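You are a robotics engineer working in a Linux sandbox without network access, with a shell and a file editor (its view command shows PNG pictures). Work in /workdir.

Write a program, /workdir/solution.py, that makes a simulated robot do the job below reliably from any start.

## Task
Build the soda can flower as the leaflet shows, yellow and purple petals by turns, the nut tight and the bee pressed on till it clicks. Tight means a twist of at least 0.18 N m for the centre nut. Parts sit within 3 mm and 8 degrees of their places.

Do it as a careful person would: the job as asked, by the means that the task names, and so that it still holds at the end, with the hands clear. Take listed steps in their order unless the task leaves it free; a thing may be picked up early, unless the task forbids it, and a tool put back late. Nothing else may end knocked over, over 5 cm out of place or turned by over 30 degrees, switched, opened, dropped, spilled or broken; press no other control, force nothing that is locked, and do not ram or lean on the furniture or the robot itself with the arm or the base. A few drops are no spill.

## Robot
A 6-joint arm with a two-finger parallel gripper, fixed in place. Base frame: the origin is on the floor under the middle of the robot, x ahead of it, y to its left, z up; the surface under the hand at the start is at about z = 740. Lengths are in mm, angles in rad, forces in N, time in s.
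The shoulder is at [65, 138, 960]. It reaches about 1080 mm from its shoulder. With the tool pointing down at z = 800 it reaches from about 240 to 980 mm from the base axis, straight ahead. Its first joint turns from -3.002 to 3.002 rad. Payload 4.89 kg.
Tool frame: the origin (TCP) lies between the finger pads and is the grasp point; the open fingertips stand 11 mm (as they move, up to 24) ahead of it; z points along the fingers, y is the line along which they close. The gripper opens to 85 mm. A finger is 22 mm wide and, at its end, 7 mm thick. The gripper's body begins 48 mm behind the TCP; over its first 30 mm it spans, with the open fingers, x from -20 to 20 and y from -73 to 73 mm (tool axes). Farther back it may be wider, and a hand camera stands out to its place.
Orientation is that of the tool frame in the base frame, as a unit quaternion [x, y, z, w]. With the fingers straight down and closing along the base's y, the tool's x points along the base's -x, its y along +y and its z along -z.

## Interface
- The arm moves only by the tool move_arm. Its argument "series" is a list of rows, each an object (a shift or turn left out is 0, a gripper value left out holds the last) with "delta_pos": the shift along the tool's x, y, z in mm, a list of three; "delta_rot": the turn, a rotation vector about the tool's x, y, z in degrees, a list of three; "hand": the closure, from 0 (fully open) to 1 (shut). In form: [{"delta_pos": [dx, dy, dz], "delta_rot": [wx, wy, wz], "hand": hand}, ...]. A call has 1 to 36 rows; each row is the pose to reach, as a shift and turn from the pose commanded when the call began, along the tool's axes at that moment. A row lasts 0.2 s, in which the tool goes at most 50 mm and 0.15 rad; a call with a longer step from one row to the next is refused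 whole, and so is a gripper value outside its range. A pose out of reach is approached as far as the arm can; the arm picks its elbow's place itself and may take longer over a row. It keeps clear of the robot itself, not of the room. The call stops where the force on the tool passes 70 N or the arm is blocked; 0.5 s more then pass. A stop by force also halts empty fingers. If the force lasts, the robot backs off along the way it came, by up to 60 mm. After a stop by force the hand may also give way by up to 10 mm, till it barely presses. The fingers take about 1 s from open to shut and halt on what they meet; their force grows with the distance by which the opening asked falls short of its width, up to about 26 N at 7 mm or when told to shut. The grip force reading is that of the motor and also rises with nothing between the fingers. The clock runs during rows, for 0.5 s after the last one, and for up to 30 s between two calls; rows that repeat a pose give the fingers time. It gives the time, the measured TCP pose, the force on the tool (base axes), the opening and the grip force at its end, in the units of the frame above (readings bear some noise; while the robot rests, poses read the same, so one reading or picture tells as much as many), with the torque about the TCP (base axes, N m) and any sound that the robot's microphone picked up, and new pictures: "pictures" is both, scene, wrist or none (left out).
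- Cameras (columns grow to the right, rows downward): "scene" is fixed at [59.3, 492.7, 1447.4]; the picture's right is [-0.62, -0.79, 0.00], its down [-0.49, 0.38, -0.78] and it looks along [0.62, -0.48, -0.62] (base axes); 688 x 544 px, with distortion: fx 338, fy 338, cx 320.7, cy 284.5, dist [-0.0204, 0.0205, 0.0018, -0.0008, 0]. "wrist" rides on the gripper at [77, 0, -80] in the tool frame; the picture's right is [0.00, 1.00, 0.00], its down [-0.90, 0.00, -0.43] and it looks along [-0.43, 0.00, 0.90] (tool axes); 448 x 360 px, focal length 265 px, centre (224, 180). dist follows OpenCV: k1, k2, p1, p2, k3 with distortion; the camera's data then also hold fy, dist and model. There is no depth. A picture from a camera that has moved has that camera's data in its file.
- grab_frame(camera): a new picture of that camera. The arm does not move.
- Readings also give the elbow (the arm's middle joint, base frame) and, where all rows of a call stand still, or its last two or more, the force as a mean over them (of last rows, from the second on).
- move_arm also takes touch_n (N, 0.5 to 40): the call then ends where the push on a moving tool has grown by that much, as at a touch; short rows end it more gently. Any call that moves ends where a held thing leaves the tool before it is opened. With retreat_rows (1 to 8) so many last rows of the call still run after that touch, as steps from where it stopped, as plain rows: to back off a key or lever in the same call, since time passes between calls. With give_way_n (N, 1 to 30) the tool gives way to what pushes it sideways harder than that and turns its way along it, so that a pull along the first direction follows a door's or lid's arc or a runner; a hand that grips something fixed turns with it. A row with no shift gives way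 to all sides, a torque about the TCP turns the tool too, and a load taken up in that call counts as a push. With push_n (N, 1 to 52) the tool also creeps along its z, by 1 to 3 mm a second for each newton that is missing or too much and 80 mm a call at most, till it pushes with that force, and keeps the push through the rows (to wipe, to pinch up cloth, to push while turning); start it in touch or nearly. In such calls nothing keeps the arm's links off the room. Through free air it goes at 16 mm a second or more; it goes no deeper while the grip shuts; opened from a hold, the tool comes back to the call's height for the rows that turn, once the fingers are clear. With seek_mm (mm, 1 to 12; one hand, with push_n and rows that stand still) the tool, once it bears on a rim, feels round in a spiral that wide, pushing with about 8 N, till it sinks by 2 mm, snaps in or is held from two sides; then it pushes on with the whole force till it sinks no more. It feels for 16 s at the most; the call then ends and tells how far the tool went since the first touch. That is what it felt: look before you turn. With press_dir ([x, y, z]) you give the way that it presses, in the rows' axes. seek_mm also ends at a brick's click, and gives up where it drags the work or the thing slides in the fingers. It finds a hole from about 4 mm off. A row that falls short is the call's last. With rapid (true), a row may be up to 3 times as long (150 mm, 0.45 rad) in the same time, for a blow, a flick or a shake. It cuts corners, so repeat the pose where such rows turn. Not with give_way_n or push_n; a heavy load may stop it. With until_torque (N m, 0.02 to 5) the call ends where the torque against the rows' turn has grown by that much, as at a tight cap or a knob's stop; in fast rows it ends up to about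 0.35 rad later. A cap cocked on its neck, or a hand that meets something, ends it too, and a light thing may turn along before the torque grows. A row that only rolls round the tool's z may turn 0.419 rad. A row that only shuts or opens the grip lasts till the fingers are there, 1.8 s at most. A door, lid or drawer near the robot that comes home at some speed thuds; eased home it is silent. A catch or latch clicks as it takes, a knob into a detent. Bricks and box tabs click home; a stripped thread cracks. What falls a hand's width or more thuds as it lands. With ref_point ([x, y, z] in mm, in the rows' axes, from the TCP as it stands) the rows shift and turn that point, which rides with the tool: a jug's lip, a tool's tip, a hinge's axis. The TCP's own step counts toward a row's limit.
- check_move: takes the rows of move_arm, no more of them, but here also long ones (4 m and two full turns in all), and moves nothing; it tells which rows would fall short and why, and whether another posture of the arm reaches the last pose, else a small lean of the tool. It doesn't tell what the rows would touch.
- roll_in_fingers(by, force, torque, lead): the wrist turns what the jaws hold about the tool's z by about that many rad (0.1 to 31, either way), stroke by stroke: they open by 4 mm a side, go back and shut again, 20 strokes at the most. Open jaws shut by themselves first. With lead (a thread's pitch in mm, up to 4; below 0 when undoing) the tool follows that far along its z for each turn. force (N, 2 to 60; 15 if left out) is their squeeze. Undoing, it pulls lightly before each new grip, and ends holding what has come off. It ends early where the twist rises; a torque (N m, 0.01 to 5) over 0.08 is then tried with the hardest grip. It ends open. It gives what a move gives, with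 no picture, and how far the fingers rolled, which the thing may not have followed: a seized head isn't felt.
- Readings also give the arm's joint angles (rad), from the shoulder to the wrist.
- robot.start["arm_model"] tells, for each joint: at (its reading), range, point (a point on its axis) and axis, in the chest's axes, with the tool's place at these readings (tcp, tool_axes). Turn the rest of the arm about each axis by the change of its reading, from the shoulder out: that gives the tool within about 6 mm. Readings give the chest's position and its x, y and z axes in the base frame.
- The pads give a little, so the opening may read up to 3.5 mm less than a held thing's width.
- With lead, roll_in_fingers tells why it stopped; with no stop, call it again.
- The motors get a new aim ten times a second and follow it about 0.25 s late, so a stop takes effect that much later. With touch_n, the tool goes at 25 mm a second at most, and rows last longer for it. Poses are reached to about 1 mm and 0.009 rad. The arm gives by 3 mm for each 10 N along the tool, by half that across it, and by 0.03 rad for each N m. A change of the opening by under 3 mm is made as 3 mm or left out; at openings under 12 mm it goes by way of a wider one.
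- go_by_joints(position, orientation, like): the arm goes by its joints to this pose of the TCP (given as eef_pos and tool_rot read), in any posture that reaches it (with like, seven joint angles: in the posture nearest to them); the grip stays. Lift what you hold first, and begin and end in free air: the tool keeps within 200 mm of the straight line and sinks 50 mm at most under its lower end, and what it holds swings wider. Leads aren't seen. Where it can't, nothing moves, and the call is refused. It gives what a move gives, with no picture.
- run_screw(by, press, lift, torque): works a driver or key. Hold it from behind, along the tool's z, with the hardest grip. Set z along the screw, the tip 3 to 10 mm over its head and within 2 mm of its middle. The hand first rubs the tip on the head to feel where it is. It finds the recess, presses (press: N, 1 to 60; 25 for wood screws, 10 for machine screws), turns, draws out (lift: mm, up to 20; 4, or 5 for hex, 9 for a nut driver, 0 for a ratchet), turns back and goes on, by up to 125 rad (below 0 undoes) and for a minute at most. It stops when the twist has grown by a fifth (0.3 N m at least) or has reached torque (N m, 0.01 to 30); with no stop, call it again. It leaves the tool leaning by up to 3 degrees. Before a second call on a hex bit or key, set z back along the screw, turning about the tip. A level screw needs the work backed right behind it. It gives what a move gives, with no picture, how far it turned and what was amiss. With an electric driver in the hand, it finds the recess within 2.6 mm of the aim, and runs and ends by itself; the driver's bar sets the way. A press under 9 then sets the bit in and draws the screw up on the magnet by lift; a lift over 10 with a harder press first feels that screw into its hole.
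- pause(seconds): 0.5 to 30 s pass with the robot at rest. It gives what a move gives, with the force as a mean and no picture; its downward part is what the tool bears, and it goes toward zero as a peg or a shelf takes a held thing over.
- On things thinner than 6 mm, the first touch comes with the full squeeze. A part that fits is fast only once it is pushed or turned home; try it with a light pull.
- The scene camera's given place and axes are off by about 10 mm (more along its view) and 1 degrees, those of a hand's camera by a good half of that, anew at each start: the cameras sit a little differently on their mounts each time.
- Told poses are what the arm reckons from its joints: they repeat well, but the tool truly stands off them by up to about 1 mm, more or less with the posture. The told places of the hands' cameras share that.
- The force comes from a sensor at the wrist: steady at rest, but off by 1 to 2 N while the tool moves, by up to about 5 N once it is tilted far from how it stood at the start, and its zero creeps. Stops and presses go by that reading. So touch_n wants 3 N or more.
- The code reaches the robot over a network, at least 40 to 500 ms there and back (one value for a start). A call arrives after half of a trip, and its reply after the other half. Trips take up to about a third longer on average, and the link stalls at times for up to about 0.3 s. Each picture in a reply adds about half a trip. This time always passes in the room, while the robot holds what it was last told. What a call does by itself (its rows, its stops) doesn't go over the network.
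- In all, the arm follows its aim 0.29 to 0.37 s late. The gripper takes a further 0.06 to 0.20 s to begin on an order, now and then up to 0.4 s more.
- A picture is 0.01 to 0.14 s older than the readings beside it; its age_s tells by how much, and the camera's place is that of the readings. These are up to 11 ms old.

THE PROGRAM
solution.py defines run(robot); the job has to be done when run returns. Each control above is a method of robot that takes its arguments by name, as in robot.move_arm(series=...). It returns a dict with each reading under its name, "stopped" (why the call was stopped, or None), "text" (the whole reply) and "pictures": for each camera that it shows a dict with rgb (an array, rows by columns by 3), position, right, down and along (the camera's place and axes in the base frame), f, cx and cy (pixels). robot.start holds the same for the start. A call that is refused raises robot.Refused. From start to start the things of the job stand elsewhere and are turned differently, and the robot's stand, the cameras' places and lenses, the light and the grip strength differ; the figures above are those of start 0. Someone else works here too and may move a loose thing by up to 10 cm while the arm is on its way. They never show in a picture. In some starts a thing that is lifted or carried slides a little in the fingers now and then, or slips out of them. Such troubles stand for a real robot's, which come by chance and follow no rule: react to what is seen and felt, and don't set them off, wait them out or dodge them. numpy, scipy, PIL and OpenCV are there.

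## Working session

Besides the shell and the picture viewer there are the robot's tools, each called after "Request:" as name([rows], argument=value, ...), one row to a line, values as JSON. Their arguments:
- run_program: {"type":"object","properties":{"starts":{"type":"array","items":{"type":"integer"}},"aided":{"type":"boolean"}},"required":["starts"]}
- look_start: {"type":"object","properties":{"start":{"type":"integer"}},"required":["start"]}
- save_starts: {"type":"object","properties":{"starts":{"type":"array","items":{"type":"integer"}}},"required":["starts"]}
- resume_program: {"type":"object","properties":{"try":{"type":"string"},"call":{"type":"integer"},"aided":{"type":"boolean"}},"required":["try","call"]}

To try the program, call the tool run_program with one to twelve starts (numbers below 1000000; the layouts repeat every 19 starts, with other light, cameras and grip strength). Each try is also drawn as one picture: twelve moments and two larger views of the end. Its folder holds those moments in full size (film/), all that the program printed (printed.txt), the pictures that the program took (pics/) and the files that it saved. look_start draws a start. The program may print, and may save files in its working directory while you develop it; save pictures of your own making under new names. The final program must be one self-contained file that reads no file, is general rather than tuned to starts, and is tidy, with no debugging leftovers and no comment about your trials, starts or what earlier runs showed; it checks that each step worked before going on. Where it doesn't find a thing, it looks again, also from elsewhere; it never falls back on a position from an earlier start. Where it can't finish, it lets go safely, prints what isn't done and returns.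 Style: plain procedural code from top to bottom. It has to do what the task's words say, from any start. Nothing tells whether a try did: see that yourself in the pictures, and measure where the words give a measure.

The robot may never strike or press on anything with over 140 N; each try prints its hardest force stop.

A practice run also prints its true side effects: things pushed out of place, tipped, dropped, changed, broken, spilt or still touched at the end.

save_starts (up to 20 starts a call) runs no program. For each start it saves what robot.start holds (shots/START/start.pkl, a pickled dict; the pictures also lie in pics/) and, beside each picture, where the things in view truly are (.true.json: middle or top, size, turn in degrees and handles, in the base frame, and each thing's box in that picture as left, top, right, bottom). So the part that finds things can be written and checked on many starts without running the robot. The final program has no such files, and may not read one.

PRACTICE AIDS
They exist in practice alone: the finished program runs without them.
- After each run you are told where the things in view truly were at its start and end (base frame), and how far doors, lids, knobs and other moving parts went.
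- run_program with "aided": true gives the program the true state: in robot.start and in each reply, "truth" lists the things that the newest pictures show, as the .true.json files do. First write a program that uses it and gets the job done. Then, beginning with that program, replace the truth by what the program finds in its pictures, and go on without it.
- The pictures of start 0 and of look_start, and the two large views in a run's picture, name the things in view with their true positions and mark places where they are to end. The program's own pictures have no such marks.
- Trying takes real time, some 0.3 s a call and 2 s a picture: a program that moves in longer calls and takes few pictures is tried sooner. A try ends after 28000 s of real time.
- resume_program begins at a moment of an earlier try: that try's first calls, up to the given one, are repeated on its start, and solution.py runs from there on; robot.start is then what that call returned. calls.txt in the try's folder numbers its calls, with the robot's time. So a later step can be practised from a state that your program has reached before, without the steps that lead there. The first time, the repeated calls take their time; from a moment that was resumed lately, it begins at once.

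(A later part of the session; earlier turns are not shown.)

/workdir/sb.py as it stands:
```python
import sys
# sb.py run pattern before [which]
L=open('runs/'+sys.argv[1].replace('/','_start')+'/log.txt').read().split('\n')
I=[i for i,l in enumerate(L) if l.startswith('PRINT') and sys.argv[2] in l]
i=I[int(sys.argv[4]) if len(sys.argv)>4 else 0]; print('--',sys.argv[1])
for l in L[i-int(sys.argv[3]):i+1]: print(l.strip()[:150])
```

```bash
cd /workdir && cat src/60_plan.py
```

```text
# ---------------------------------------------------------------- keeping clear

ROOMY = 10.0


def spheres_of(kind, pose):
    bulk = np.array(SHAPES[kind].bulk, float)
    return np.column_stack([bulk[:, :3] @ pose[1].T + pose[0], bulk[:, 3]])


def footprint(spheres, margin):
    mask = np.zeros(GRID.shape[:2], np.uint8)
    for sphere in spheres:
        cv2.circle(mask, [int(index) for index in cell_of(sphere)[::-1]], round((sphere[3] + margin) / CELL), 1, -1)
    return mask > 0


def scenery(without=None, built=None):
    """Spheres round the stand, what is built on it and the loose parts."""
    things = [("stand", (state.stand, np.eye(3)))]
    things += [(kind, shifted(pose, state.stand)) for kind, pose in (state.built.values() if built is None else built)]
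    things += [(part.kind, part.pose) for part in state.loose if part is not without]
    return np.vstack([spheres_of(kind, pose) for kind, pose in things])


def map_obstacles():
    """Fills racks, leaning leaflets, the wall and all unknown things with points."""
    table = state.table
    solid = table.top & ~table.bare
    rack = morph(solid & table.wood & ~table.big, cv2.MORPH_OPEN, 6)
    for part in state.loose:
        rack &= part.kind in PETALS or ~footprint(spheres_of(part.kind, part.pose), 8 if part.kind == "lying" else 14)
    other = solid & ~footprint(scenery(), 14) & ~morph(rack, cv2.MORPH_DILATE, 18)
    near_clutter = morph(table.big & table.wood, cv2.MORPH_DILATE, 150) & ~morph(table.big, cv2.MORPH_DILATE, 18)
    slim = morph(other & near_clutter & morph(table.top, cv2.MORPH_ERODE, 48), cv2.MORPH_OPEN, 6)
    other = morph(other, cv2.MORPH_OPEN, 12) | morph(slim, cv2.MORPH_DILATE, 18)
    paper = other & table.big & (cv2.blur(table.white.astype(np.float32), (9, 9)) > 0.25)
    height = np.where(other, 910.0, np.where(rack, 758.0, 0.0))
    depth = np.zeros(paper.shape[1])
    for row in range(len(paper)):
        depth = (depth + CELL) * other[row]
        height[row] = np.where(paper[row], np.minimum(TABLE_Z + 1.8 * depth, 1020), height[row])
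    wall = np.nonzero(table.bare.any(1))[0].max() + 2
    height[wall:wall + 1] = 1400
    tops = np.column_stack([GRID[height > 0][:, :2], height[height > 0]])
    rim = height - cv2.erode(height, np.ones((3, 3), np.uint8)) > 15
    sides = [GRID[rim & (height > z)] + (z - TABLE_Z) * UP for z in range(750, 1400, 10)]
    state.obstacles = cKDTree(np.vstack([tops, *sides, [(0, 0, 0)]]))


def hand_spheres(gap):
    """Spheres round the hand in the tool frame; the first twelve are the fingertips."""
    half, tip = gap / 2, fingertip(gap)
    spheres = [(x, s * (half + 3.5), tip - z, 3.5) for s in (-1, 1) for x in (-7.5, 0, 7.5) for z in (3.5, 11)]
    for s in (-1, 1):
        spheres += [(x, s * (half + 7), tip - 22, 7) for x in (-5, 5)]
        spheres += [(0, s * (half + 12), tip - 38, 13), (0, s * max(half + 16, 38), -38, 18),
                    (0, s * (40 + 0.15 * gap), -62, 22), (0, s * 18, -68, 22)]
    return np.array(spheres + [(0, 0, z, 42) for z in (-112, -145, -180, -212)] + [(82, 0, -92, 27), (52, 0, -104, 20)])


def clearance(pose, gap, spheres, load=None):
    """Room in mm round hand, wrist and load at a tool pose; below zero where it collides or is out of reach."""
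    p, R = pose
    _, last, spare, links = arm_posture(p, R)
    if spare < 0 or abs(last) > 172:
        return -1000.0
    body = hand_spheres(gap) if load is None else np.vstack([hand_spheres(gap), load])
    centres = np.vstack([p + body[:, :3] @ R.T, links])
    room = np.minimum(state.obstacles.query(centres, distance_upper_bound=120)[0], centres[:, 2] - TABLE_Z)
    room = np.minimum(room, (cdist(centres, spheres[:, :3]) - spheres[:, 3]).min(1)) - np.r_[body[:, 3], [60] * len(links)]
    room[:12] = np.where(room[:12] < 2, 4 * room[:12] + 4, room[:12] + 10)
    return room.min()


def within_reach(pose, z, pull=0.0):
    """The pose lifted to the height z and drawn towards the robot until the arm reaches it."""
    inward = -unit(level(pose[0] - state.shoulder, 0))
    p = level(pose[0], max(z, pose[0][2])) + pull * inward
    for _ in range(25):
        if arm_posture(p, pose[1])[2] < 12:
            p = p + 12 * inward
    return p, pose[1]


def travel(goal, gap=None, look=False):
    """Goes to a tool pose by the first way that has room; tells whether the arm got there."""
    start, spheres = state.aim, scenery()
    width = max(finger_gap(), gap or 0)
    load = spheres_of(state.load.kind, state.load.held) if state.load else None
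    wanted = min(18, clearance(start, width, spheres, load) - 1, clearance(goal, width, spheres, load) - 1)
    ways = [[]] + [[within_reach(start, z, pull), within_reach(goal, z, pull)]
                   for pull in (0, 60, 160) for z in (max(start[0][2], goal[0][2], 880), 1010, 1070)]
    best_room, best_poses = -np.inf, None
    for way in ways:
        corners = [start] + [via for via in way if min(np.linalg.norm(via[0] - end[0]) for end in (start, goal)) > 3] + [goal]
        legs = list(zip(corners, corners[1:]))
        room = min(clearance(pose, width, spheres, load) for leg in legs for pose in poses_between(*leg, step=18))
        if room > best_room:
            best_room, best_poses = room, [pose for leg in legs for pose in poses_between(*leg) + [leg[1]]]
        if room >= wanted:
            break
    if best_room < min(wanted, 0) - 3:
        raise Stuck("the arm has no free way")
    return run_poses(best_poses, gap=gap, look=look)


def roomiest(options, room_of):
    """Of (penalty, choice) pairs the choice with the least penalty, counting lack of room as one too."""
    best_cost, best = np.inf, None
    for penalty, choice in sorted(options, key=lambda option: option[0]):
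        if penalty >= best_cost:
            break
        room = room_of(choice)
        if room > 0 and penalty + 3 * max(0.0, ROOMY - room) < best_cost:
            best_cost, best = penalty + 3 * max(0.0, ROOMY - room), choice
    return best, best_cost


def viewpoint(target, towards_eye, distance, gap=85):
    """A free tool pose whose camera looks at the target from about this direction."""
    options = []
    for yaw in range(-180, 180, 20):
        for pitch in (-30, -18, -6, 6, 18):
            R = downward(yaw, pitch)
            back = -R @ CAMERA_AXES[:, 2]
            for extra in (0, 50, 110):
                penalty = angle_between(back, towards_eye) + 0.15 * extra + 0.04 * swing(R, state.aim[1])
                options.append((penalty, (target + (distance + extra) * back - R @ CAMERA_AT, R)))
    spheres = scenery()
    return roomiest(options, lambda pose: clearance(pose, gap, spheres) - 10)[0]


# ---------------------------------------------------------------- the flower's plan

STACK = [("spacer", 52), ("leaves", 68), ("spacer", 80), ("leaves", 96), ("spacer", 108), ("calyx", 124), ("hub", 140)]
SEATS = {"dome": 153.5, "nut": 167.5, "bee": 184.0}


def slot_pose(index, hub):
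    return compose(hub, (SLOT_RADIUS * spoke(36 * index) + HUB_THICK * UP, attitude(36 * index)))


def whole_flower():
    """All parts up to the petals at their places, relative to the stand."""
    stack = [(kind, (z * UP, attitude(state.axis))) for kind, z in STACK]
    return stack + [(PETALS[index % 2], slot_pose(index, stack[-1][1])) for index in range(10)]


def hub_pose():
    return shifted(state.built["hub"][1], state.stand)


def places_for(kind):
    """The poses on the flower that the part may take now, each with its name."""
    if kind in PETALS:
        return [(index, slot_pose(index, hub_pose())) for index in range(PETALS.index(kind), 10, 2) if index not in state.built]
    yaw = heading(hub_pose()[1][:, 0]) if "hub" in state.built else state.axis
    period = 72 if kind == "bee" else SHAPES[kind].period or 12
    return [(kind, (level(state.stand, STEM_TOP + 5), attitude(yaw + offset))) for offset in range(0, 360, period)]


def grips_for(part):
    """Tool poses in the part's frame by which it can be taken, each with a penalty."""
    shape = SHAPES[part.kind]
    tip = fingertip(shape.width)
    if is_lying(part):
        up = np.array([0.0, np.sign(part.pose[1][2, 1]), 0.0])
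        grips = []
        for lean in (25, 12, 0, 35):
            z = -np.cos(np.radians(lean)) * up - np.sin(np.radians(lean)) * UP
            wide = np.cos(np.radians(lean)) * UP - np.sin(np.radians(lean)) * up
            point = 7.5 * UP + np.interp(lean, [0, 25, 45], [-4.5, -1.5, 3]) * up + 11 * wide
            grips += [(abs(lean - 25) / 4, (point - tip * z, np.column_stack([s * wide, np.cross(z, s * wide), z]))) for s in (-1, 1)]
        return grips
    if part.kind in PETALS:
        yaws = [(side + offset, abs(offset) / 3 + side / 12) for side in (0, 180) for offset in (0, -12, 12, -24, 24)]
    elif part.kind == "leaves":
        yaws = [(side + offset, abs(offset) / 3) for side in (0, 180) for offset in (0, -15, 15, -30, 30)]
    elif part.kind == "bee":
        yaws = [(0, 0), (180, 0)]
    else:
        yaws = [(yaw, 0) for yaw in range(0, 360, 12)]
    grips = []
    for pitch in (0, -10, 10, -20, 20):
        point = (shape.tips + max(0.0, 11 * np.sin(np.radians(abs(pitch))) - 1)) * UP
        for yaw, penalty in yaws:
            R = downward(yaw, pitch)
            grips.append((penalty + abs(pitch) * (1.0 if part.kind in PETALS else 2.5), (point - tip * R[:, 2], R)))
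    return grips


def is_lying(part):
    return part.kind == "lying" or part.kind in PETALS and abs(part.pose[1][2, 1]) > 0.75


def grip_room(part, grip, spheres):
    tool = compose(part.pose, grip)
    return min(clearance(backed(tool, distance), SHAPES[part.kind].opening, spheres) for distance in (0, 15, 35, 60))


def place_room(kind, tool, spheres):
    gap = SHAPES[kind].opening if kind in PETALS else SHAPES[kind].width
    return min(clearance(shifted(tool, height * UP), gap, spheres) for height in (1, 30))


def choose_grip(part, places=None, built=None):
    """The best grip that has room on the table and, if places are given, at one of them; and its cost."""
    spheres = scenery(part, built)

    def room_of(grip):
        room = grip_room(part, grip, spheres)
        if room > 0 and places and not any(place_room(part.kind, compose(pose, grip), spheres) > 0 for _, pose in places):
            return -1.0
        return room

    def awkwardness(grip):
        return abs(arm_posture(*compose(part.pose, grip))[1]) / 60

    return roomiest([(penalty + awkwardness(grip), grip) for penalty, grip in grips_for(part)], room_of)


def free_spot(part):
    """The nearest bare place on the table with plenty of room, well away from the flower."""
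    bare = state.table.bare & ~footprint(scenery(part), 0)
    room = cv2.distanceTransform(np.pad(bare, 1).astype(np.uint8), cv2.DIST_L2, 5)[1:-1, 1:-1] * CELL
    reach = np.hypot(GRID[..., 0], GRID[..., 1])
    cost = np.linalg.norm(GRID - part.pose[0], axis=2) + 12 * np.maximum(0, 105 - room)
    cost += 12 * np.maximum(0, 290 - np.linalg.norm(GRID - state.stand, axis=2)) + 12 * np.maximum(0, abs(reach - 620) - 190)
    return GRID.reshape(-1, 3)[np.where(room > 45, cost, np.inf).argmin()]
```

```bash
cd /workdir && cat src/70_actions.py src/80_run.py
```

```text
# ---------------------------------------------------------------- looking

SURVEY = ([(410, y, -12) for y in (280, 80, -120, -320, -520)] + [(570, y, -12) for y in (-520, -320, -120, 80, 280)]
          + [(690, 280, 3), (700, 80, 3), (700, -120, 3), (690, -320, 3), (660, -520, 8)])


def go(pose, gap=None, look=False):
    """Travels to the pose; gives the view from there if asked for."""
    if not travel(pose, gap, look):
        raise Setback("the arm stopped on its way")
    return take_view(state.reply) if look else None


def look_from(target, towards_eye, distance, gap=85):
    pose = viewpoint(target, towards_eye, distance, gap)
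    return [go(pose, gap, look=True)] if pose else []


def rise():
    """Draws the hand up, clear of all that is on the table."""
    move(backed(state.aim, 30), step=15)
    move(within_reach(state.aim, 1060))


def look_round():
    """Takes pictures of the whole table from above."""
    rise()
    replies = []
    for x, y, pitch in SURVEY:
        R = downward(0, pitch)
        if move((np.array([x, y, 1130.0]) - R @ CAMERA_AT, R), gap=85, look=True):
            replies.append(state.reply)
    if state.tint is None:
        state.tint = table_tint([reply["pictures"]["wrist"]["rgb"] for reply in replies[:10]])
    return [take_view(reply) for reply in replies]


def flower_spheres():
    return np.vstack([np.zeros((0, 4))] + [spheres_of(kind, shifted(pose, state.stand)) for kind, pose in state.built.values()])


def blank_out(view, spheres):
    for sphere in spheres:
        depth = (sphere[:3] - view.eye) @ view.axes[:, 2]
        if depth > 40:
            middle = [int(v) for v in project(view, sphere[:3])]
            cv2.circle(view.labels, middle, int(view.f * (sphere[3] + 5) / depth), HIDDEN, -1)


def still_needed(kind):
    return NEEDED[kind] - sum(built == kind for built, _ in state.built.values())


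def take_stock(views):
    """Finds the loose parts in the views."""
    for view in views:
        blank_out(view, flower_spheres())
    state.loose = []
    for kind in NEEDED:
        if kind != "stand" and still_needed(kind):
            state.loose += find_parts(kind, views, 0.55)[:still_needed(kind)]
    missing = sum(map(still_needed, PETALS)) - sum(part.kind in PETALS for part in state.loose)
    if missing:
        lying = find_parts("lying", views, 0.3)
        state.loose += [part for part in lying if all(apart(part.pose[0], other.pose[0]) > 20 for other in state.loose)][:missing]


def get_bearings():
    """Maps the table, calibrates the camera and finds the stand and the parts."""
    views = look_round()
    for calibrated in (False, True):
        map_table(views)
        stands, hubs = (find_parts(kind, views, 0.3, 4 if calibrated else 1) for kind in ("stand", "hub"))
        if not stands or not hubs:
            raise Setback("the stand or the hub is not in sight")
        state.stand = level(stands[0].pose[0], TABLE_Z)
        take_stock(views)
        map_obstacles()
        if not calibrated:
            middle = hubs[0].pose[0] + HUB_THICK * UP
            close = [view for side in (-90, 0, 90)
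                     for view in look_from(middle, UP - 0.45 * spoke(heading(middle) + side), 190)]
            count, error = calibrate(close + views_of(middle, views, 5), hubs[0])
            if count < 5 or error > 0.6:
                raise Setback("the camera is not calibrated")
            for view in views:
                place_camera(view, state.mount)
    state.axis = arm_posture(state.stand + 200 * UP, downward())[0] + 18


def unblocked(outline, pose, spheres):
    """The outline without the points that the spheres hide from the eye."""
    centres = (spheres[:, :3] - pose[0]) @ pose[1]

    def seen(eye):
        points, tangents = outline(eye)
        offsets = centres - points[:, None]
        along = (offsets * unit(eye - points)[:, None]).sum(2)
        free = ~((along > spheres[:, 3]) & ((offsets ** 2).sum(2) - along ** 2 < spheres[:, 3] ** 2)).any(1)
        return points[free], tangents[free]

    return seen


def in_the_way(view):
    """Spheres round all that may hide a part of the flower in this view."""
    held = [spheres_of(state.load.kind, compose((view.p, view.R), state.load.held))] if state.load else []
    return np.vstack([flower_spheres(), *held])


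def track_stand(views):
    """Follows the pot and its stem; tells whether the views show them."""
    guess = state.stand, np.eye(3)
    outline = unblocked(lambda eye: joined(stand_outline(eye), stem_outline(eye)), guess, in_the_way(views[0]))
    share, pose = fit_pose(outline, guess, views, [3, 3, 0.3, 0.01, 0.01, 0.01])
    if share > 0.3:
        state.stand = level(pose[0], TABLE_Z)
    return share > 0.3


def track_hub(views):
    """Follows the hub on the stem, and the petals with it; tells whether the views show it."""
    free = [index for index in range(10) if index not in state.built]
    p, R = hub_pose()
    spheres = in_the_way(views[0])
    fits = []
    for yaw in (0, -4, 4, -8, 8, -12, 12, -16, 16):
        guess = p, turn([0, 0, yaw]) @ R
        outline = unblocked(lambda eye: hub_outline(eye, free), guess, spheres[spheres[:, 2] > p[2] + 9])
        share, pose = fit_pose(outline, guess, views, [3, 3, 0.8, 0.3, 0.3, 3], reaches=(5, 3, 2, 1.5))
        fits.append((share * pose_match(hub_marks(free), pose, views), pose))
    score, pose = max(fits, key=lambda fit: fit[0])
    if score > 0.35:
        state.stand = level(pose[0], TABLE_Z)
        hub = (pose[0][2] - TABLE_Z) * UP, attitude(heading(pose[1][:, 0]))
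        state.built["hub"] = "hub", hub
        state.built.update({index: (PETALS[index % 2], slot_pose(index, hub)) for index in range(10) if index not in free})
    return score > 0.35


def track_flower(views):
    return track_hub(views) if "hub" in state.built else track_stand(views)


def stem_top(view):
    """Where the stem's end is, by a view from above and by what stands round it."""
    share, pose = fit_pose(stem_outline, (state.stand, np.eye(3)), [view], [1, 1, 0.01, 0.01, 0.01, 0.01], reaches=(3, 2, 1.5))
    seen = share > 0.55 and apart(pose[0], state.stand) < 2
    return level((pose[0] + state.stand) / 2 if seen else state.stand, STEM_TOP)


def find_flower():
    """Looks for the stand, or the hub once it is on, from two sides."""
    kind = "hub" if "hub" in state.built else "stand"
    target = level(state.stand, 894 if kind == "hub" else 850)
    towards = heading(state.stand)
    views = [view for side in (-50, 50)
             for view in look_from(target, UP - 0.5 * spoke(towards + side), 190 if kind == "hub" else 250)]
    if not views:
        raise Stuck("the stand cannot be looked at")
    if not track_flower(views):
        guesses = [(state.stand + [x, y, 0], np.eye(3)) for x in range(-120, 121, 6) for y in range(-120, 121, 6)]
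        state.stand = search_pose(SHAPES["stand"].marks, guesses, views, [3, 3, 0, 0, 0, 0])[1][0]
        if not track_flower(views):
            raise Setback("the " + kind + " is not where it was")
    return views


def recheck(part, views):
    """Measures a loose part anew in close views."""
    marks = SHAPES[part.kind].marks
    spread = [2, 2, 2, 3, 3, 3] if part.kind in PETALS else [2.5, 2.5, 0, 0, 0, 3 if SHAPES[part.kind].period else 0]
    guesses = part.pose, search_pose(marks, [part.pose], views, spread)[1]
    part.score, part.pose = max((measure_part(part.kind, guess, views) for guess in guesses), key=lambda fit: fit[0])
    if part.score < 0.4 or pose_match(marks, part.pose, views[-1:]) < 0.5:
        raise Setback("the " + part.kind + " is not where it was")


def check_hold(part, view):
    """Measures how the part sits in the fingers; tells whether that is about how it was gripped."""
    tool, shape = (view.p, view.R), SHAPES[part.kind]
    if part.kind in PETALS:
        outline, spread = held_petal_outline, [1.5, 0.4, 1.0, 0.5, 3, 3]
    else:
        outline, spread = shape.outline, [1.5, 0.3, 0.7, 0.3, 1.5, 3 if shape.period else 0.01]
    p, R = compose(tool, part.held)
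    yaws = (0, -5, 5, -10, 10) if shape.period and part.kind != "bee" else (0,)
    fits = [(fit_pose(outline, (p, R @ attitude(yaw)), [view], spread, view.R), yaw) for yaw in yaws]
    (share, pose), _ = max(fits, key=lambda fit: fit[0][0] - 0.005 * abs(fit[1]))
    if share > 0.42:
        part.held = compose(inverse(tool), pose)
    return share > 0.42 and np.linalg.norm(pose[0] - p) < 2 and angle_between(pose[1][:, 2], R[:, 2]) < 5


# ---------------------------------------------------------------- handling

def pick_up(part, places=None):
    """Looks closely at the part, grips it and lifts it."""
    shape = SHAPES[part.kind]
    grip, _ = choose_grip(part, places)
    if grip is None:
        raise Stuck("the " + part.kind + " cannot be gripped where it lies")
    views = []
    if part.kind in PETALS:
        side = part.pose[1][:, 1] * np.sign((state.aim[0] - part.pose[0]) @ part.pose[1][:, 1])
        views += look_from(middle_of(part.kind, part.pose), UP + 0.8 * side, 170)
    tool = compose(part.pose, grip)
    wide = 60 if part.kind in PETALS and clearance(backed(tool, 60), 60, scenery(part)) > 0 else shape.opening
    views.append(go(backed(tool, 60), wide, look=True))
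    recheck(part, views)
    grip, _ = choose_grip(part, places)
    if grip is None:
        raise Stuck("the " + part.kind + " cannot be gripped where it lies")
    go(backed(compose(part.pose, grip), 60), shape.opening)
    if not move(backed(compose(part.pose, grip), 22), step=20, look=True):
        raise Setback("the hand met something over the " + part.kind)
    recheck(part, views + [take_view(state.reply)])
    if not feel(compose(part.pose, grip)):
        raise Setback("the fingers met something at the " + part.kind)
    gap = set_gap(48 if part.kind == "dome" else 0)
    if abs(gap - shape.width) > 2.5:
        set_gap(shape.opening)
        raise Setback("the fingers missed the " + part.kind)
    p, R = compose(inverse(tool_pose()), part.pose)
    part.held = p - [0, p[1] - inverse(grip)[0][1], 0], R
    state.loose.remove(part)
    state.load = part
    out = part.pose[1][:, 2] if part.kind in PETALS and not is_lying(part) else UP
    if not (move(shifted(state.aim, 16 * out), step=5) and move(within_reach(state.aim, state.aim[0][2] + 30), step=15)):
        raise Setback("the " + part.kind + " did not come along")


def holding_at(pose):
    """The tool pose that holds the load at this pose."""
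    return compose(pose, inverse(state.load.held))


def imbalance(index):
    """How lopsided the hub is loaded with one more petal in this slot."""
    return np.linalg.norm(sum(spoke(36 * slot) for slot in range(10) if slot == index or slot in state.built))


def best_place(places, height, drawback=lambda name: 0.0):
    """Of the named poses the one that the hand reaches with most ease."""
    spheres = scenery()
    options = []
    for name, pose in places:
        last = arm_posture(*holding_at(shifted(pose, height * UP)))[1]
        options.append((abs(last - arm_posture(*state.aim)[1]) / 30 + abs(last) / 60 + 30 * drawback(name), (name, pose)))
    place, _ = roomiest(options, lambda place: place_room(state.load.kind, holding_at(shifted(place[1], height * UP)), spheres))
    if place is None:
        raise Setback("there is no room to place the " + state.load.kind)
    return place


def let_go(gap, clear):
    """Opens the fingers and draws them straight back."""
    set_gap(gap)
    state.load = None
    return move(backed(state.aim, clear), step=8, look=True)


def put_down(spot):
    """Sets the load on the table, a petal with its knob up."""
    part = state.load
    if part.kind in PETALS:
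        roll = np.degrees(np.arctan2(part.held[1][2, 1], -part.held[1][2, 2]))
        rolls = [0] if abs(roll) < 30 else [-np.sign(roll) * angle for angle in (20, 30)]
        turns = [attitude(yaw, 22 if r == 0 else 12, r) for yaw in range(0, 360, 30) for r in rolls]
        hull = np.vstack([blade(PETAL_BLADE[0], (-1, 1)), [(x, y, -12) for x in (-4.7, 4.7) for y in (-2.2, 2.2)]])
        poses = [(level(spot - middle_of(part.kind, (0, R)), TABLE_Z + 1.5 - (hull @ R[2]).min()), R) for R in turns]
    else:
        poses = [(spot + UP, attitude(yaw)) for yaw in range(0, 360, 30)]
    _, pose = best_place(list(enumerate(poses)), 0)
    go(holding_at(shifted(pose, 40 * UP)))
    move(holding_at(shifted(pose, 12 * UP)), step=15)
    feel(holding_at(pose))
    let_go(SHAPES[part.kind].opening, 40)
    part.pose = (level(pose[0], TABLE_Z + 12.8), attitude(heading(pose[1][:, 0]), 22)) if part.kind in PETALS else shifted(pose, -UP)
    state.loose.append(part)


def line_up(pose):
    """Holds the load at this pose and looks at it and the flower."""
    part = state.load
    view = go(holding_at(pose), look=True)
    if abs(finger_gap() - SHAPES[part.kind].width) > 2.5 or not check_hold(part, view):
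        raise Setback("the " + part.kind + " has slid in the fingers")
    if not track_flower([view]):
        raise Setback("the flower is not where it was")
    return view


def thread(part, depth):
    """Leads the held part over the stem until its underside is at this height or it meets something."""
    _, (_, R) = best_place(places_for(part.kind), 0)
    ahead, aside = (unit(level(holding_at((UP, R))[1][:, axis], 0)) for axis in (0, 1))
    hole = DOME_HOLE if part.kind == "dome" else 0.0
    back = 62 if part.kind in ("leaves", "calyx", "hub") else 40
    for offset in (0 * ahead, 0 * ahead, ahead, -ahead, aside, -aside):
        top = stem_top(line_up((level(state.stand, STEM_TOP + 22) - back * ahead, R))) + offset
        move(holding_at((top + 14 * UP, R)))
        settle(holding_at((top + (3 - hole) * UP, R)), part.held[0] + hole * part.held[1][:, 2])
        feel(holding_at((top - (6 + hole) * UP, R)), step=3, force=7)
        if compose(tool_pose(), part.held)[0][2] + hole < STEM_TOP - 4:
            feel(holding_at((level(top, depth), R)), force=6)
            return R
        move(holding_at((top + 14 * UP, R)), step=5)
    raise Setback("the " + part.kind + " did not go onto the stem")


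def stack_ring(part, name, seat):
    """Slides a spacer, a collar, the hub or the dome down the stem; the fingers stay above the petals' knobs."""
    depth = max(TABLE_Z + seat + (13.5 if name == "dome" else 1.5), 892 - part.held[0][2])
    R = thread(part, depth)
    state.built[name] = part.kind, (seat * UP, R)
    let_go(SHAPES[part.kind].width + (6 if name == "dome" else 12), STEM_TOP + 35 - state.aim[0][2])


def set_petal(part):
    """Brings the held petal's tab to the mouth of a free slot of its colour and lets it slide in."""
    index, _ = best_place(places_for(part.kind), 0, imbalance)
    for height in (24, 17):
        line_up(shifted(slot_pose(index, hub_pose()), height * UP))
    seat = slot_pose(index, hub_pose())
    settle(holding_at(shifted(seat, 12.8 * UP)), part.held[0] + part.held[1] @ TAB_END)
    state.built[index] = part.kind, shifted(seat, -state.stand)
    let_go(18, 30)


def screw_nut(part):
    """Runs the nut down the thread until it is tight."""
    thread(part, TABLE_Z + SEATS["nut"])
    state.built["nut"] = "nut", (SEATS["nut"] * UP, np.eye(3))
    state.load = None
    for _ in range(6):
        reply = take_reply(state.robot.roll_in_fingers(by=20, force=20, torque=0.22, lead=1.25))
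        if "rose to the torque" in (reply["stopped"] or ""):
            break
    else:
        raise Stuck("the nut does not get tight")
    move(backed(state.aim, 45), step=10, look=True)


def press_bee(part):
    """Presses the bee's cap onto the stem's end until it clicks."""
    R = thread(part, TABLE_Z + SEATS["bee"])
    for _ in range(10):
        move(shifted(state.aim, -2 * UP), step=2)
        if "snap" in state.reply["text"] or "click" in state.reply["text"] or abs(state.reply["wrist_force"][2]) > 45:
            break
    state.built["bee"] = "bee", (SEATS["bee"] * UP, R)
    let_go(SHAPES["bee"].opening, 45)


# ---------------------------------------------------------------- the job

def next_step():
    """The name and kind of the first part that the leaflet still asks for."""
    steps = [("hub" if kind == "hub" else kind + str(seat), kind) for kind, seat in STACK]
    steps += [(index, colour) for first, colour in enumerate(PETALS) for index in range(first, 10, 2)]
    steps += [(kind, kind) for kind in SEATS]
    return next((step for step in steps if step[0] not in state.built), None)


def clear_the_way():
    """Moves one part that the finished flower would overhang; tells whether there was one."""
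    for part in state.loose:
        if part.kind in (*PETALS, *SEATS) and apart(part.pose[0], state.stand) < 230 and not getattr(part, "moved", False):
            if choose_grip(part, None, whole_flower())[1] > choose_grip(part)[1] + 14:
                spot = free_spot(part)
                pick_up(part)
                put_down(spot)
                part.moved = True
                return True
    return False


def do_step(name, kind):
    parts = [part for part in state.loose if part.kind == kind]
    if not parts:
        raise Setback("no " + kind + " is in sight")
    places = places_for(kind)
    part = min(parts, key=lambda part: choose_grip(part)[1] + 0.01 * apart(part.pose[0], state.stand))
    pick_up(part, places)
    if kind in PETALS:
        set_petal(part)
    elif kind == "nut":
        screw_nut(part)
    elif kind == "bee":
        press_bee(part)
    else:
        stack_ring(part, name, SEATS["dome"] if kind == "dome" else STACK[len(state.built)][1])
    if kind in ("hub", *PETALS):
        find_flower()


def recover():
    """Sets down what is still in the hand, or else looks at everything afresh."""
    if state.load and finger_gap() > 8:
        rise()
        put_down(free_spot(state.load))
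    elif state.axis is None:
        get_bearings()
    else:
        state.load = None
        take_stock(look_round())
    find_flower()


def build():
    setbacks, lost = 0, True
    while next_step():
        try:
            if lost:
                recover()
                lost = False
            if state.built or not clear_the_way():
                do_step(*next_step())
        except Setback as setback:
            print("Setback:", setback)
            setbacks, lost = setbacks + 1, True
            if setbacks > 8:
                raise Stuck(setback)


def run(robot):
    state.robot, state.shoulder = robot, np.array(robot.start["chest position"]) + [60, 0, 0]
    state.mount, state.tint, state.axis, state.built, state.loose, state.load = np.zeros(6), None, None, {}, [], None
    take_reply(robot.start)
    try:
        build()
        print("The flower is built.")
    except Stuck as trouble:
        print("Not done from the", next_step()[1], "on:", trouble)
    rise()
```

```bash
cd /workdir && cat src/x_dev.py src/x_exp3.py src/x_exp4.py dev.py pol.py ed.py
```

```text
# ---- development wrapper
import pickle as _pk, time as _tm, os as _os, copy as _cp, traceback as _tb
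_L = SimpleNamespace(n=0, fit=0, f=None, truth={})
def _log(*a):
    if _L.f is None: _L.f = open('log.txt', 'w')
    print(*a, file=_L.f, flush=True)
def _r(v, d=1): return '(' + ' '.join(('%.' + str(d) + 'f') % x for x in np.ravel(v)) + ')'
def _ypr(R): return Rotation.from_matrix(R).as_euler('ZYX', degrees=True)
def _ps(pose): return _r(pose[0]) + _r(_ypr(pose[1]))
class _Robot:
    def __init__(s, r): s.r = r; s.start = r.start; s.Refused = r.Refused
    def __getattr__(s, name):
        def call(**k):
            rep = getattr(s.r, name)(**k); _L.n += 1
            heard = [l for l in rep['text'].split('\n') if l.startswith('heard')]
            st = (rep['stopped'] or '')[:110]
            if st.startswith('the force on the tool changed'): st = 'TOUCH'
            R = Rotation.from_quat(rep['tool_rot']).as_matrix() @ TOOL_DOWN
            _log('    #%d %.0fs' % (_L.n, rep['time_s']), name[:4], 'T' if 'touch_n' in k else '', _r(rep['eef_pos']), _r(_ypr(R), 0), 'F', _r(rep['wrist_force']), 'g', rep['finger_gap'], 'PIC' if rep.get('pictures') else '', st, *heard)
            if rep.get('pictures'):
                q = dict(rep); q['pictures'] = {'wrist': dict(rep['pictures']['wrist'])}
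                q['pictures']['wrist']['rgb'] = cv2.imencode('.png', q['pictures']['wrist']['rgb'])[1]
                q['mount'], q['tint'] = state.mount, state.tint
                _pk.dump(q, open('r%03d.pkl' % _L.n, 'wb'))
            _L.last = rep
            return rep
        return call
def _wrap(name, before=None, after=None):
    f = globals()[name]
    def g(*a, **k):
        if before: before(*a, **k)
        out = f(*a, **k)
        if after: after(out, *a, **k)
        return out
    globals()[name] = g
def _tv(out, reply): out.n = _L.n if reply is _L.last else -1; out.truth = reply.get('truth', [])
_wrap('take_view', after=_tv)
def _near(views, p):
    T = [t for v in views for t in getattr(v, 'truth', [])]
    if not T: return ''
    t = min(T, key=lambda t: np.linalg.norm(np.array(t['centre']) - p))
    return 'truth %s %s yaw %s tilt %s' % (t['name'][:8], _r(t['centre']), t.get('yaw'), t.get('tilt')) if np.linalg.norm(np.array(t['centre']) - p) < 60 else ''
def _fp(out, outline, guess, views, *a, **k):
    if getattr(_L, 'quiet', 0): return
    _L.last_fit = out
    _pk.dump([(v.n, project(v, visible_outline(outline, out[1], v)[0])) for v in views], open('f%03d_%d.pkl' % (_L.n, _L.fit), 'wb')); _L.fit += 1
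    _log('   fit%d' % (_L.fit - 1), 'share %.2f' % out[0], _ps(out[1]), 'moved', _r(out[1][0] - guess[0]), _r(Rotation.from_matrix(out[1][1] @ guess[1].T).as_rotvec(degrees=True)))
_wrap('fit_pose', after=_fp)
def _q(d):
    def f(*a, **k): _L.quiet = getattr(_L, 'quiet', 0) + d
    return f
for _n in ('find_parts', 'calibrate', 'track_hub'): _wrap(_n, _q(1), _q(-1))
_wrap('calibrate', after=lambda out, *a: _log('  calib', out, _r(state.mount, 2)))
_wrap('take_stock', after=lambda out, *a: _log('  stock', *['%s%s%.2f' % (p.kind[:3], _r(p.pose[0], 0), p.score) for p in state.loose]))
_wrap('recheck', after=lambda out, part, views: _log('  recheck %.2f' % part.score, _near(views, middle_of(part.kind, part.pose))))
_wrap('check_hold', lambda part, v: _log('  held before', _ps((part.held[0], TOOL_DOWN @ part.held[1]))), lambda out, part, v: _log('  held after ', _ps((part.held[0], TOOL_DOWN @ part.held[1]))))
_wrap('stem_top', after=lambda out, v: _log('  stem', _r(out - state.stand)))
_wrap('track_flower', after=lambda out, views: _log('  track', out, _ps(hub_pose()) if 'hub' in state.built else _r(state.stand), _near(views, level(state.stand, 890 if 'hub' in state.built else 837))))
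def _ck():
    _pk.dump({k: v for k, v in vars(state).items() if k not in ('robot', 'reply')}, open('ck%03d.pkl' % _L.n, 'wb'))
_wrap('do_step', lambda name, kind: (_log('STEP', name, kind, '#%d' % _L.n), _ck()))
_wrap('pick_up', lambda part, *a: _log(' pick', part.kind, _ps(part.pose)))
for _n in ('put_down', 'recover', 'find_flower', 'thread', 'set_petal', 'let_go'): _wrap(_n, lambda *a, _n=_n: _log(' ' + _n))
_print = print
def print(*a, **k):
    _print(*a, **k)
    if 'file' not in k: _log('PRINT', *a)
_run = run
def run(robot):
    try: _run(_Robot(robot))
    except Exception: _log(_tb.format_exc()); _print(_tb.format_exc()[-600:])
    _print('calls', _L.n, 'time', _L.last['time_s'])

def _petals(rep):
    return ' '.join('%s%d:%d/%d' % (t['name'][0], t['yaw'], t['centre'][2], t['tilt']) for t in rep.get('truth', []) if 'petal' in t['name'] and t['centre'][2] > 780)
def _poll(tag, rep=None):
    rep = rep or state.robot.r.grab_frame(camera='wrist')
    _log('   POLL', tag, rep.get('time_s'), _petals(rep), *[l for l in rep['text'].split('\n') if l.startswith('heard')], [(t['centre'], t['yaw'], t['tilt']) for t in rep['truth'] if 'hub' in t['name']])
_S = int(_os.getcwd().split('start')[-1])
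_V = {8: 2, 6: 2, 12: 2, 13: 2, 4: 5, 15: 5, 0: 5, 3: 11, 16: 11, 1: 11, 2: 0.3, 10: 0.3}[_S]
def set_petal(part):
    index, _ = best_place(places_for(part.kind), 0, imbalance)
    for height in (24, 16):
        line_up(shifted(slot_pose(index, hub_pose()), height * UP))
    _poll('pre', state.reply)
    seat = slot_pose(index, hub_pose())
    settle(holding_at(shifted(seat, 13.5 * UP)), part.held[0] + part.held[1] @ TAB_END)
    F0 = np.array(state.reply['wrist_force'])
    if _V < 10: move(holding_at(shifted(seat, (12 - _V) * UP)), step=1.5)
    else:
        move(holding_at(shifted(seat, 6 * UP)), step=1.5)
        move(holding_at(compose(seat, (np.array([0.4, 0, 0.9]), attitude(0, 4)))), step=1.5)
    rel = compose(inverse(seat), compose(tool_pose(), part.held))
    _log('VARIANT', _V, 's%d' % index, _r(rel[0] + rel[1] @ TAB_END), 'F', _r(seat[1].T @ (state.reply['wrist_force'] - F0)))
    state.built[index] = part.kind, shifted(seat, -state.stand)
    _poll('in')
    let_go(18, 30); _poll('up', state.reply)
    take_reply(state.robot.pause(seconds=2), state.aim); _poll('wait')

def _petals(rep):
    return ' '.join('%s%d:%d/%d' % (t['name'][0], t['yaw'], t['centre'][2], t['tilt']) for t in rep.get('truth', []) if 'petal' in t['name'] and t['centre'][2] > 780)
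def _poll(tag, rep=None):
    rep = rep or state.robot.r.grab_frame(camera='wrist')
    _log('   POLL', tag, rep.get('time_s'), _petals(rep), *[l for l in rep['text'].split('\n') if l.startswith('heard')], [(t['centre'], t['yaw'], t['tilt']) for t in rep['truth'] if 'hub' in t['name']])
def _b(gap, clear):
    if state.load.kind in PETALS and state.aim[0][2] > 880:
        index = list(state.built)[-1]
        rel = compose(inverse(slot_pose(index, hub_pose())), compose(tool_pose(), state.load.held))
        _log('VARIANT', 0, 's%d' % index, _r(rel[0] + rel[1] @ TAB_END))
_wrap('let_go', _b, lambda out, *a: 'hub' in state.built and _poll('up', state.reply))
_wrap('find_flower', None, lambda out: 'hub' in state.built and _poll('wait', state.reply))
import glob,sys,time,pickle
for f in sorted(glob.glob('/workdir/src/[0-9]*.py')): exec(compile(open(f).read(),f,'exec'))
from tl import ld,sheet
PAL=np.uint8([(120,150,120),(255,255,255),(160,160,170),(230,180,120),(255,240,0),(0,200,0),(170,0,220),(110,50,20),(255,90,40),(0,0,0),(0,0,120)])
def pal(v):
    l=v.labels; im=PAL[np.log2(np.maximum(l&1023,1)).astype(int)].copy(); im[l&1024>0]//=2; im[l==HIDDEN]=(0,0,120); return im
def load(s,names=None):
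    R=[ld(f'/workdir/data/{s}/s{k}.pkl') for k in range(15)]
    state.tint=table_tint([r['pictures']['wrist']['rgb'] for r in R[:10]]); state.mount=np.zeros(6)
    state.shoulder=np.array([60,0,960.])
    return [take_view(r) for r in R]
def rgb(v): return v.smooth.clip(0,255).astype(np.uint8)
def crop(v,p,outl=(),half=60,s=3,img=None):
    c=project(v,np.array(p,float)); im=cv2.getRectSubPix(rgb(v) if img is None else img,(2*half,2*half),tuple(map(float,c)))
    im=cv2.resize(im,None,fx=s,fy=s,interpolation=cv2.INTER_CUBIC)
    for o,pose in outl:
        for u,w in (project(v,visible_outline(o,pose,v)[0])-c+half)*s-.5: cv2.circle(im,(int(round(u)),int(round(w))),1,(255,0,0),-1)
    return im
def rv(d,n):
    r=ld(f'/workdir/runs/{d.replace("/","_start")}/r{n:03d}.pkl'); r['pictures']['wrist']['rgb']=cv2.imdecode(r['pictures']['wrist']['rgb'],1)
    state.tint,state.mount=(r['tint'] if r['tint'] is not None else rv(d,20 if n<20 else n+3) and state.tint),r['mount']; v=take_view(r); v.n=n; v.truth=r.get('truth',[]); v.rgb=r['pictures']['wrist']['rgb']; return v
import re
def nums(s): return [np.array(list(map(float,g.split()))) for g in re.findall(r'\(([-\d. ]+)\)',s)]
def pose_of(p,e): return p,Rotation.from_euler('ZYX',e,degrees=True).as_matrix()
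def holds(d):
    """(n, held before, hub fit) for first in-hand petal views of a run"""
    L=open(f'/workdir/runs/{d.replace("/","_start")}/log.txt').read().split('\n'); out=[]; kind=None; n=0; first=False
    for i,l in enumerate(L):
        if l.startswith(' pick'): kind=l.split()[1]; first=True
        if l.startswith('    #'): n=int(l.split()[0][1:])
        if l.startswith('  held before') and first:
            first=False; p,e=nums(l); p,R=pose_of(p,e); out.append((kind,n,(p,TOOL_DOWN@R),pose_of(*nums(L[i+3])[:2])))
    return out
def resid(v,points,tangents,reach=3):
    pix,nrm,w=edges_near(v,points,tangents,reach); e=((pix-project(v,points))*nrm).sum(1)
    return np.where((w>0.3)&(labels_at(v,points)!=HIDDEN),e,np.nan),nrm
import sys,re
for d in sys.argv[1:]:
    print('\n==',d,end=''); last=None
    for l in open(d+'/log.txt'):
        l=l.rstrip()
        if l.startswith('STEP') and l.split()[2] in ('yellow','purple','dome','nut','bee'): print('\n'+l.split()[2][:2],end=' ')
        elif l.startswith('VARIANT'): print('[',*l.split()[2:],']',end=' ')
        elif l.startswith('MISS'): print('MISS',end=' ')
        elif 'POLL' in l:
            P=re.findall(r'[yp](-?\d+):(\d+)/(\d+)',l); tag=l.split()[1]
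            odd=['%s/%s'%p[1:] for p in P if not(int(p[1])<=895 and int(p[2])<=8) and not (tag in('pre','in') and int(p[2])<=4 and int(p[1])>896 and p==max(P,key=lambda p:int(p[1])))]
            h=re.findall(r'\(\[[-\d., ]+ (\d+)\.0\], ([-\d]+)\.0, (\d+)\)',l)
            s=(len(P),odd,h)
            if s!=last: print(tag,len(P),*odd,*['h%s,%s,%s'%(x[0][1:],x[1],x[2]) for x in h],end='; ')
            last=s
            if 'heard' in l: print('THUD@'+tag,end=' ')
        elif 'heard' in l: print('THUD#',end=' ')
import re
def sub(f,a,b,cnt=1):
    f='/workdir/src/'+f; s=open(f).read(); assert a in s,(f,a); open(f,'w').write(s.replace(a,b) if cnt==0 else s.replace(a,b,cnt))
def func(f,name,new):
    f='/workdir/src/'+f; s=open(f).read(); i=s.index('\ndef '+name+'(')+1; m=re.search(r'\n\n\n|\Z',s[i:])
    open(f,'w').write(s[:i]+new.strip('\n')+(s[i+m.start():] or '\n') if new.strip() else s[:i]+s[i+m.end():])
```

```bash
cd /workdir && cat t14.py t17.py; python3 sb.py 023/20 "STEP 0" 45 | cut -c1-170
```

```text
from dev import *
def lineups(d):
    L=open(f'/workdir/runs/{d.replace("/","_start")}/log.txt').read().split('\n'); out=[]; on=False
    for i,l in enumerate(L):
        if l.startswith('STEP'): on=l.split()[2] in PETALS; cur=[]; kind=l.split()[2]
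        if on and l.startswith('VARIANT'): out.append((cur,l)); on=False
        if on and l.startswith('    #'): n=int(l.split()[0][1:])
        if on and l.startswith('  held after'): p,e=nums(l); p,R=pose_of(p,e); held=(p,TOOL_DOWN@R)
        if on and l.startswith('  track True'): cur.append((n,held,pose_of(*nums(l)[:2])))
    return out
def rect(v,pose,o,a,b,ra,rb,s=.08):
    g=np.stack(np.meshgrid(np.arange(*ra,s),np.arange(*rb,s)),-1); P=pose[0]+(np.array(o)+g[...,0:1]*np.array(a)+g[...,1:2]*np.array(b))@pose[1].T
    px=project(v,P).astype(np.float32); im=cv2.remap(v.rgb.astype(np.float32),px[...,0],px[...,1],cv2.INTER_CUBIC)
    return np.clip(im*230/np.percentile(im,95),0,255).astype(np.uint8).copy()
if __name__=='__main__':
    import sys
    ims=[]
    for d in sys.argv[1:]:
        A=[];B=[]
        for cur,l in lineups(d)[:10]:
            k=int(l.split()[2][1:]); n,held,hub=cur[-2]; v=rv(d,n); sp=slot_pose(k,hub)
            im=rect(v,sp,(0,0,-1),(0,1,0),(1,0,0),(-5.6,5.6),(-8,0))
            for x,y in ((-2.75,-5.3),(2.75,-5.3),(-2.75,-2),(2.75,-2)): cv2.drawMarker(im,(int((x+5.6)/.08),int((y+8)/.08)),(255,0,0),0,9)
            A.append(im)
            im=rect(v,compose((v.p,v.R),held),(-4.55,0,0),(0,1,0),(0,0,1),(-5.6,5.6),(-16,0))
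            for x,y in ((-2.1,-12),(2.1,-12),(-2.1,-6),(2.1,-6)): cv2.drawMarker(im,(int((x+5.6)/.08),int((y+16)/.08)),(255,0,0),0,9)
            B.append(im)
        ims.append(np.vstack([np.hstack(A),np.hstack(B)]))
    from PIL import Image
    Image.fromarray(np.vstack(ims)).save('v/a.png')
from t15 import *
def toolof(d,n):
    for l in open(f'/workdir/runs/{d.replace("/","_start")}/log.txt'):
        if l.startswith('    #%d '%n): return nums(l)[0]
def steps(d):
    L=open(f'/workdir/runs/{d.replace("/","_start")}/log.txt').read().split('\n'); out=[]; S=None
    for i,l in enumerate(L):
        if l.startswith('STEP'): S=SimpleNamespace(kind=l.split()[2],ns=[],held=[],hub=[],pose=None) if l.split()[2] in PETALS else None
        if not S: continue
        if l.startswith('    #') and 'PIC' in l: S.ns.append(int(l.split()[0][1:]))
        if l.startswith('  recheck'): S.pose=pose_of(*nums(L[i-1])[:2])
        if l.startswith('  held'): p,e=nums(l); p,R=pose_of(p,e); S.held.append((p,TOOL_DOWN@R))
        if l.startswith('  track True'): S.hub.append(pose_of(*nums(l)[:2]))
        if l.startswith('VARIANT'): S.line=l; out.append(S); S=None
    return [S for S in out if len(S.ns)==5]
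if __name__=='__main__':
  for d in sys.argv[1:]:
    R=[]
    for S in steps(d):
        V=[rv(d,n) for n in S.ns]
        grasp=compose(S.pose,inverse(S.held[0]))
        _,pose=fit_pose(petal_outline,S.pose,V[:3],[4,4,3,5,5,6],reaches=(2,1.5,1.5))
        held=compose(inverse(grasp),pose); held=(held[0]*[1,0,1],held[1]); tips=[]
        old=S.held[-1]; old=old[0]+old[1]@[0,0,-12]
        for v in V[3:]:
            tool=v.p,v.R; g=compose(tool,(held[0],old_R:=S.held[-1][1]))
            sh,po=fit_pose(held_petal_outline,g,[v],[1.5,.4,.4,.4,2,3],v.R,reaches=(2,1.5,1.5)); h=compose(inverse(tool),po); tips.append(h[0]+h[1]@TAB_END)
            P,T=tab_outline(po[1].T@(v.eye-po[0])); e,_=resid(v,P@po[1].T+po[0],T@po[1].T,1.5)
        R.append([*(np.mean(tips,0)-old),*(tips[0]-tips[1]),*np.mean(tips,0),np.nanmean(e[-9:]),np.nanmean(e[:-9]),sh])
    R=np.array(R); print(d,len(R),'new-old',R[:,:3].mean(0).round(2),R[:,:3].std(0).round(2),'v1-v2 sd',R[:,3:6].std(0).round(2),'tip',R[:,6:9].mean(0).round(2),R[:,6:9].std(0).round(2),'res',np.nanmean(R[:,9:],0).round(2))Traceback (most recent call last):
  File "/workdir/sb.py", line 5, in <module>
    i=I[int(sys.argv[4]) if len(sys.argv)>4 else 0]; print('--',sys.argv[1])
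      ~^^^^^^^^^^^^^^^^^^^^^^^^^^^^^^^^^^^^^^^^^^^^
IndexError: list index out of range
```

```bash
cd /workdir && ls runs | grep -E "^02[23]" | tr '\n' ' '; grep -n "STEP" runs/023_start20/log.txt | head -20; python3 t14.py 023/20 023/27 022/4
```

```text
022_start0 022_start1 022_start10 022_start12 022_start13 022_start15 022_start16 022_start2 022_start3 022_start4 022_start6 022_start8 023_start20 023_start21 023_start22 023_start24 023_start26 023_start29 023_start31 023_start32 023_start34 023_start36 023_start44 023_start46 52:STEP spacer52 spacer #35
85:STEP leaves68 leaves #51
125:STEP spacer80 spacer #70
156:STEP leaves96 leaves #84
191:STEP spacer108 spacer #98
221:STEP spacer108 spacer #118
255:STEP calyx124 calyx #135
290:STEP hub hub #149
334:STEP 0 yellow #168
380:STEP 0 yellow #183
426:STEP 0 yellow #198
475:STEP 0 yellow #216
516:STEP 0 yellow #243
563:STEP 0 yellow #259
589:STEP 0 yellow #278
615:STEP 0 yellow #297
641:STEP 0 yellow #316
667:STEP 0 yellow #335
693:STEP 0 yellow #354
719:STEP 0 yellow #373Traceback (most recent call last):
  File "/workdir/t14.py", line 20, in <module>
    for cur,l in lineups(d)[:10]:
                 ~~~~~~~^^^
  File "/workdir/t14.py", line 3, in lineups
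    L=open(f'/workdir/runs/{d.replace("/","_start")}/log.txt').read().split('\n'); out=[]; on=False
      ~~~~^^^^^^^^^^^^^^^^^^^^^^^^^^^^^^^^^^^^^^^^^^^^^^^^^^^^
FileNotFoundError: [Errno 2] No such file or directory: '/workdir/runs/023_start27/log.txt'
```

View /workdir/v/a.png

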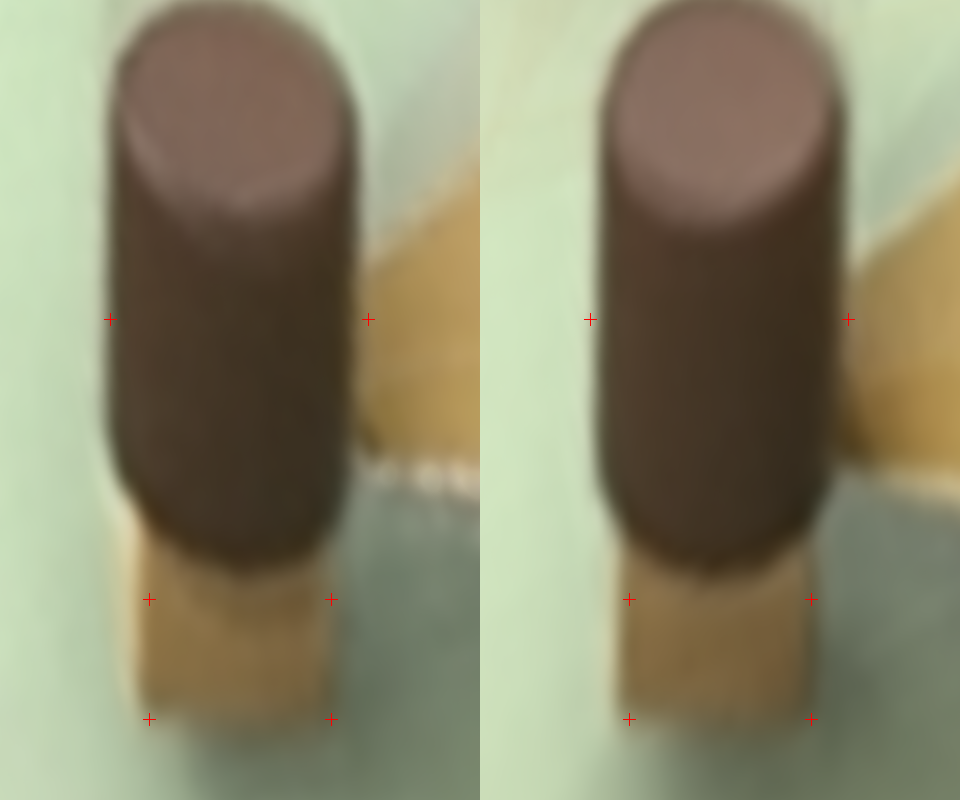

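```bash
cd /workdir && python3 t14.py 023/26 022/4 022/8; python3 sb.py 022/4 "STEP 6" 40 | cut -c1-170
```

```text
Traceback (most recent call last):
  File "/workdir/sb.py", line 5, in <module>
    i=I[int(sys.argv[4]) if len(sys.argv)>4 else 0]; print('--',sys.argv[1])
      ~^^^^^^^^^^^^^^^^^^^^^^^^^^^^^^^^^^^^^^^^^^^^
IndexError: list index out of range
```

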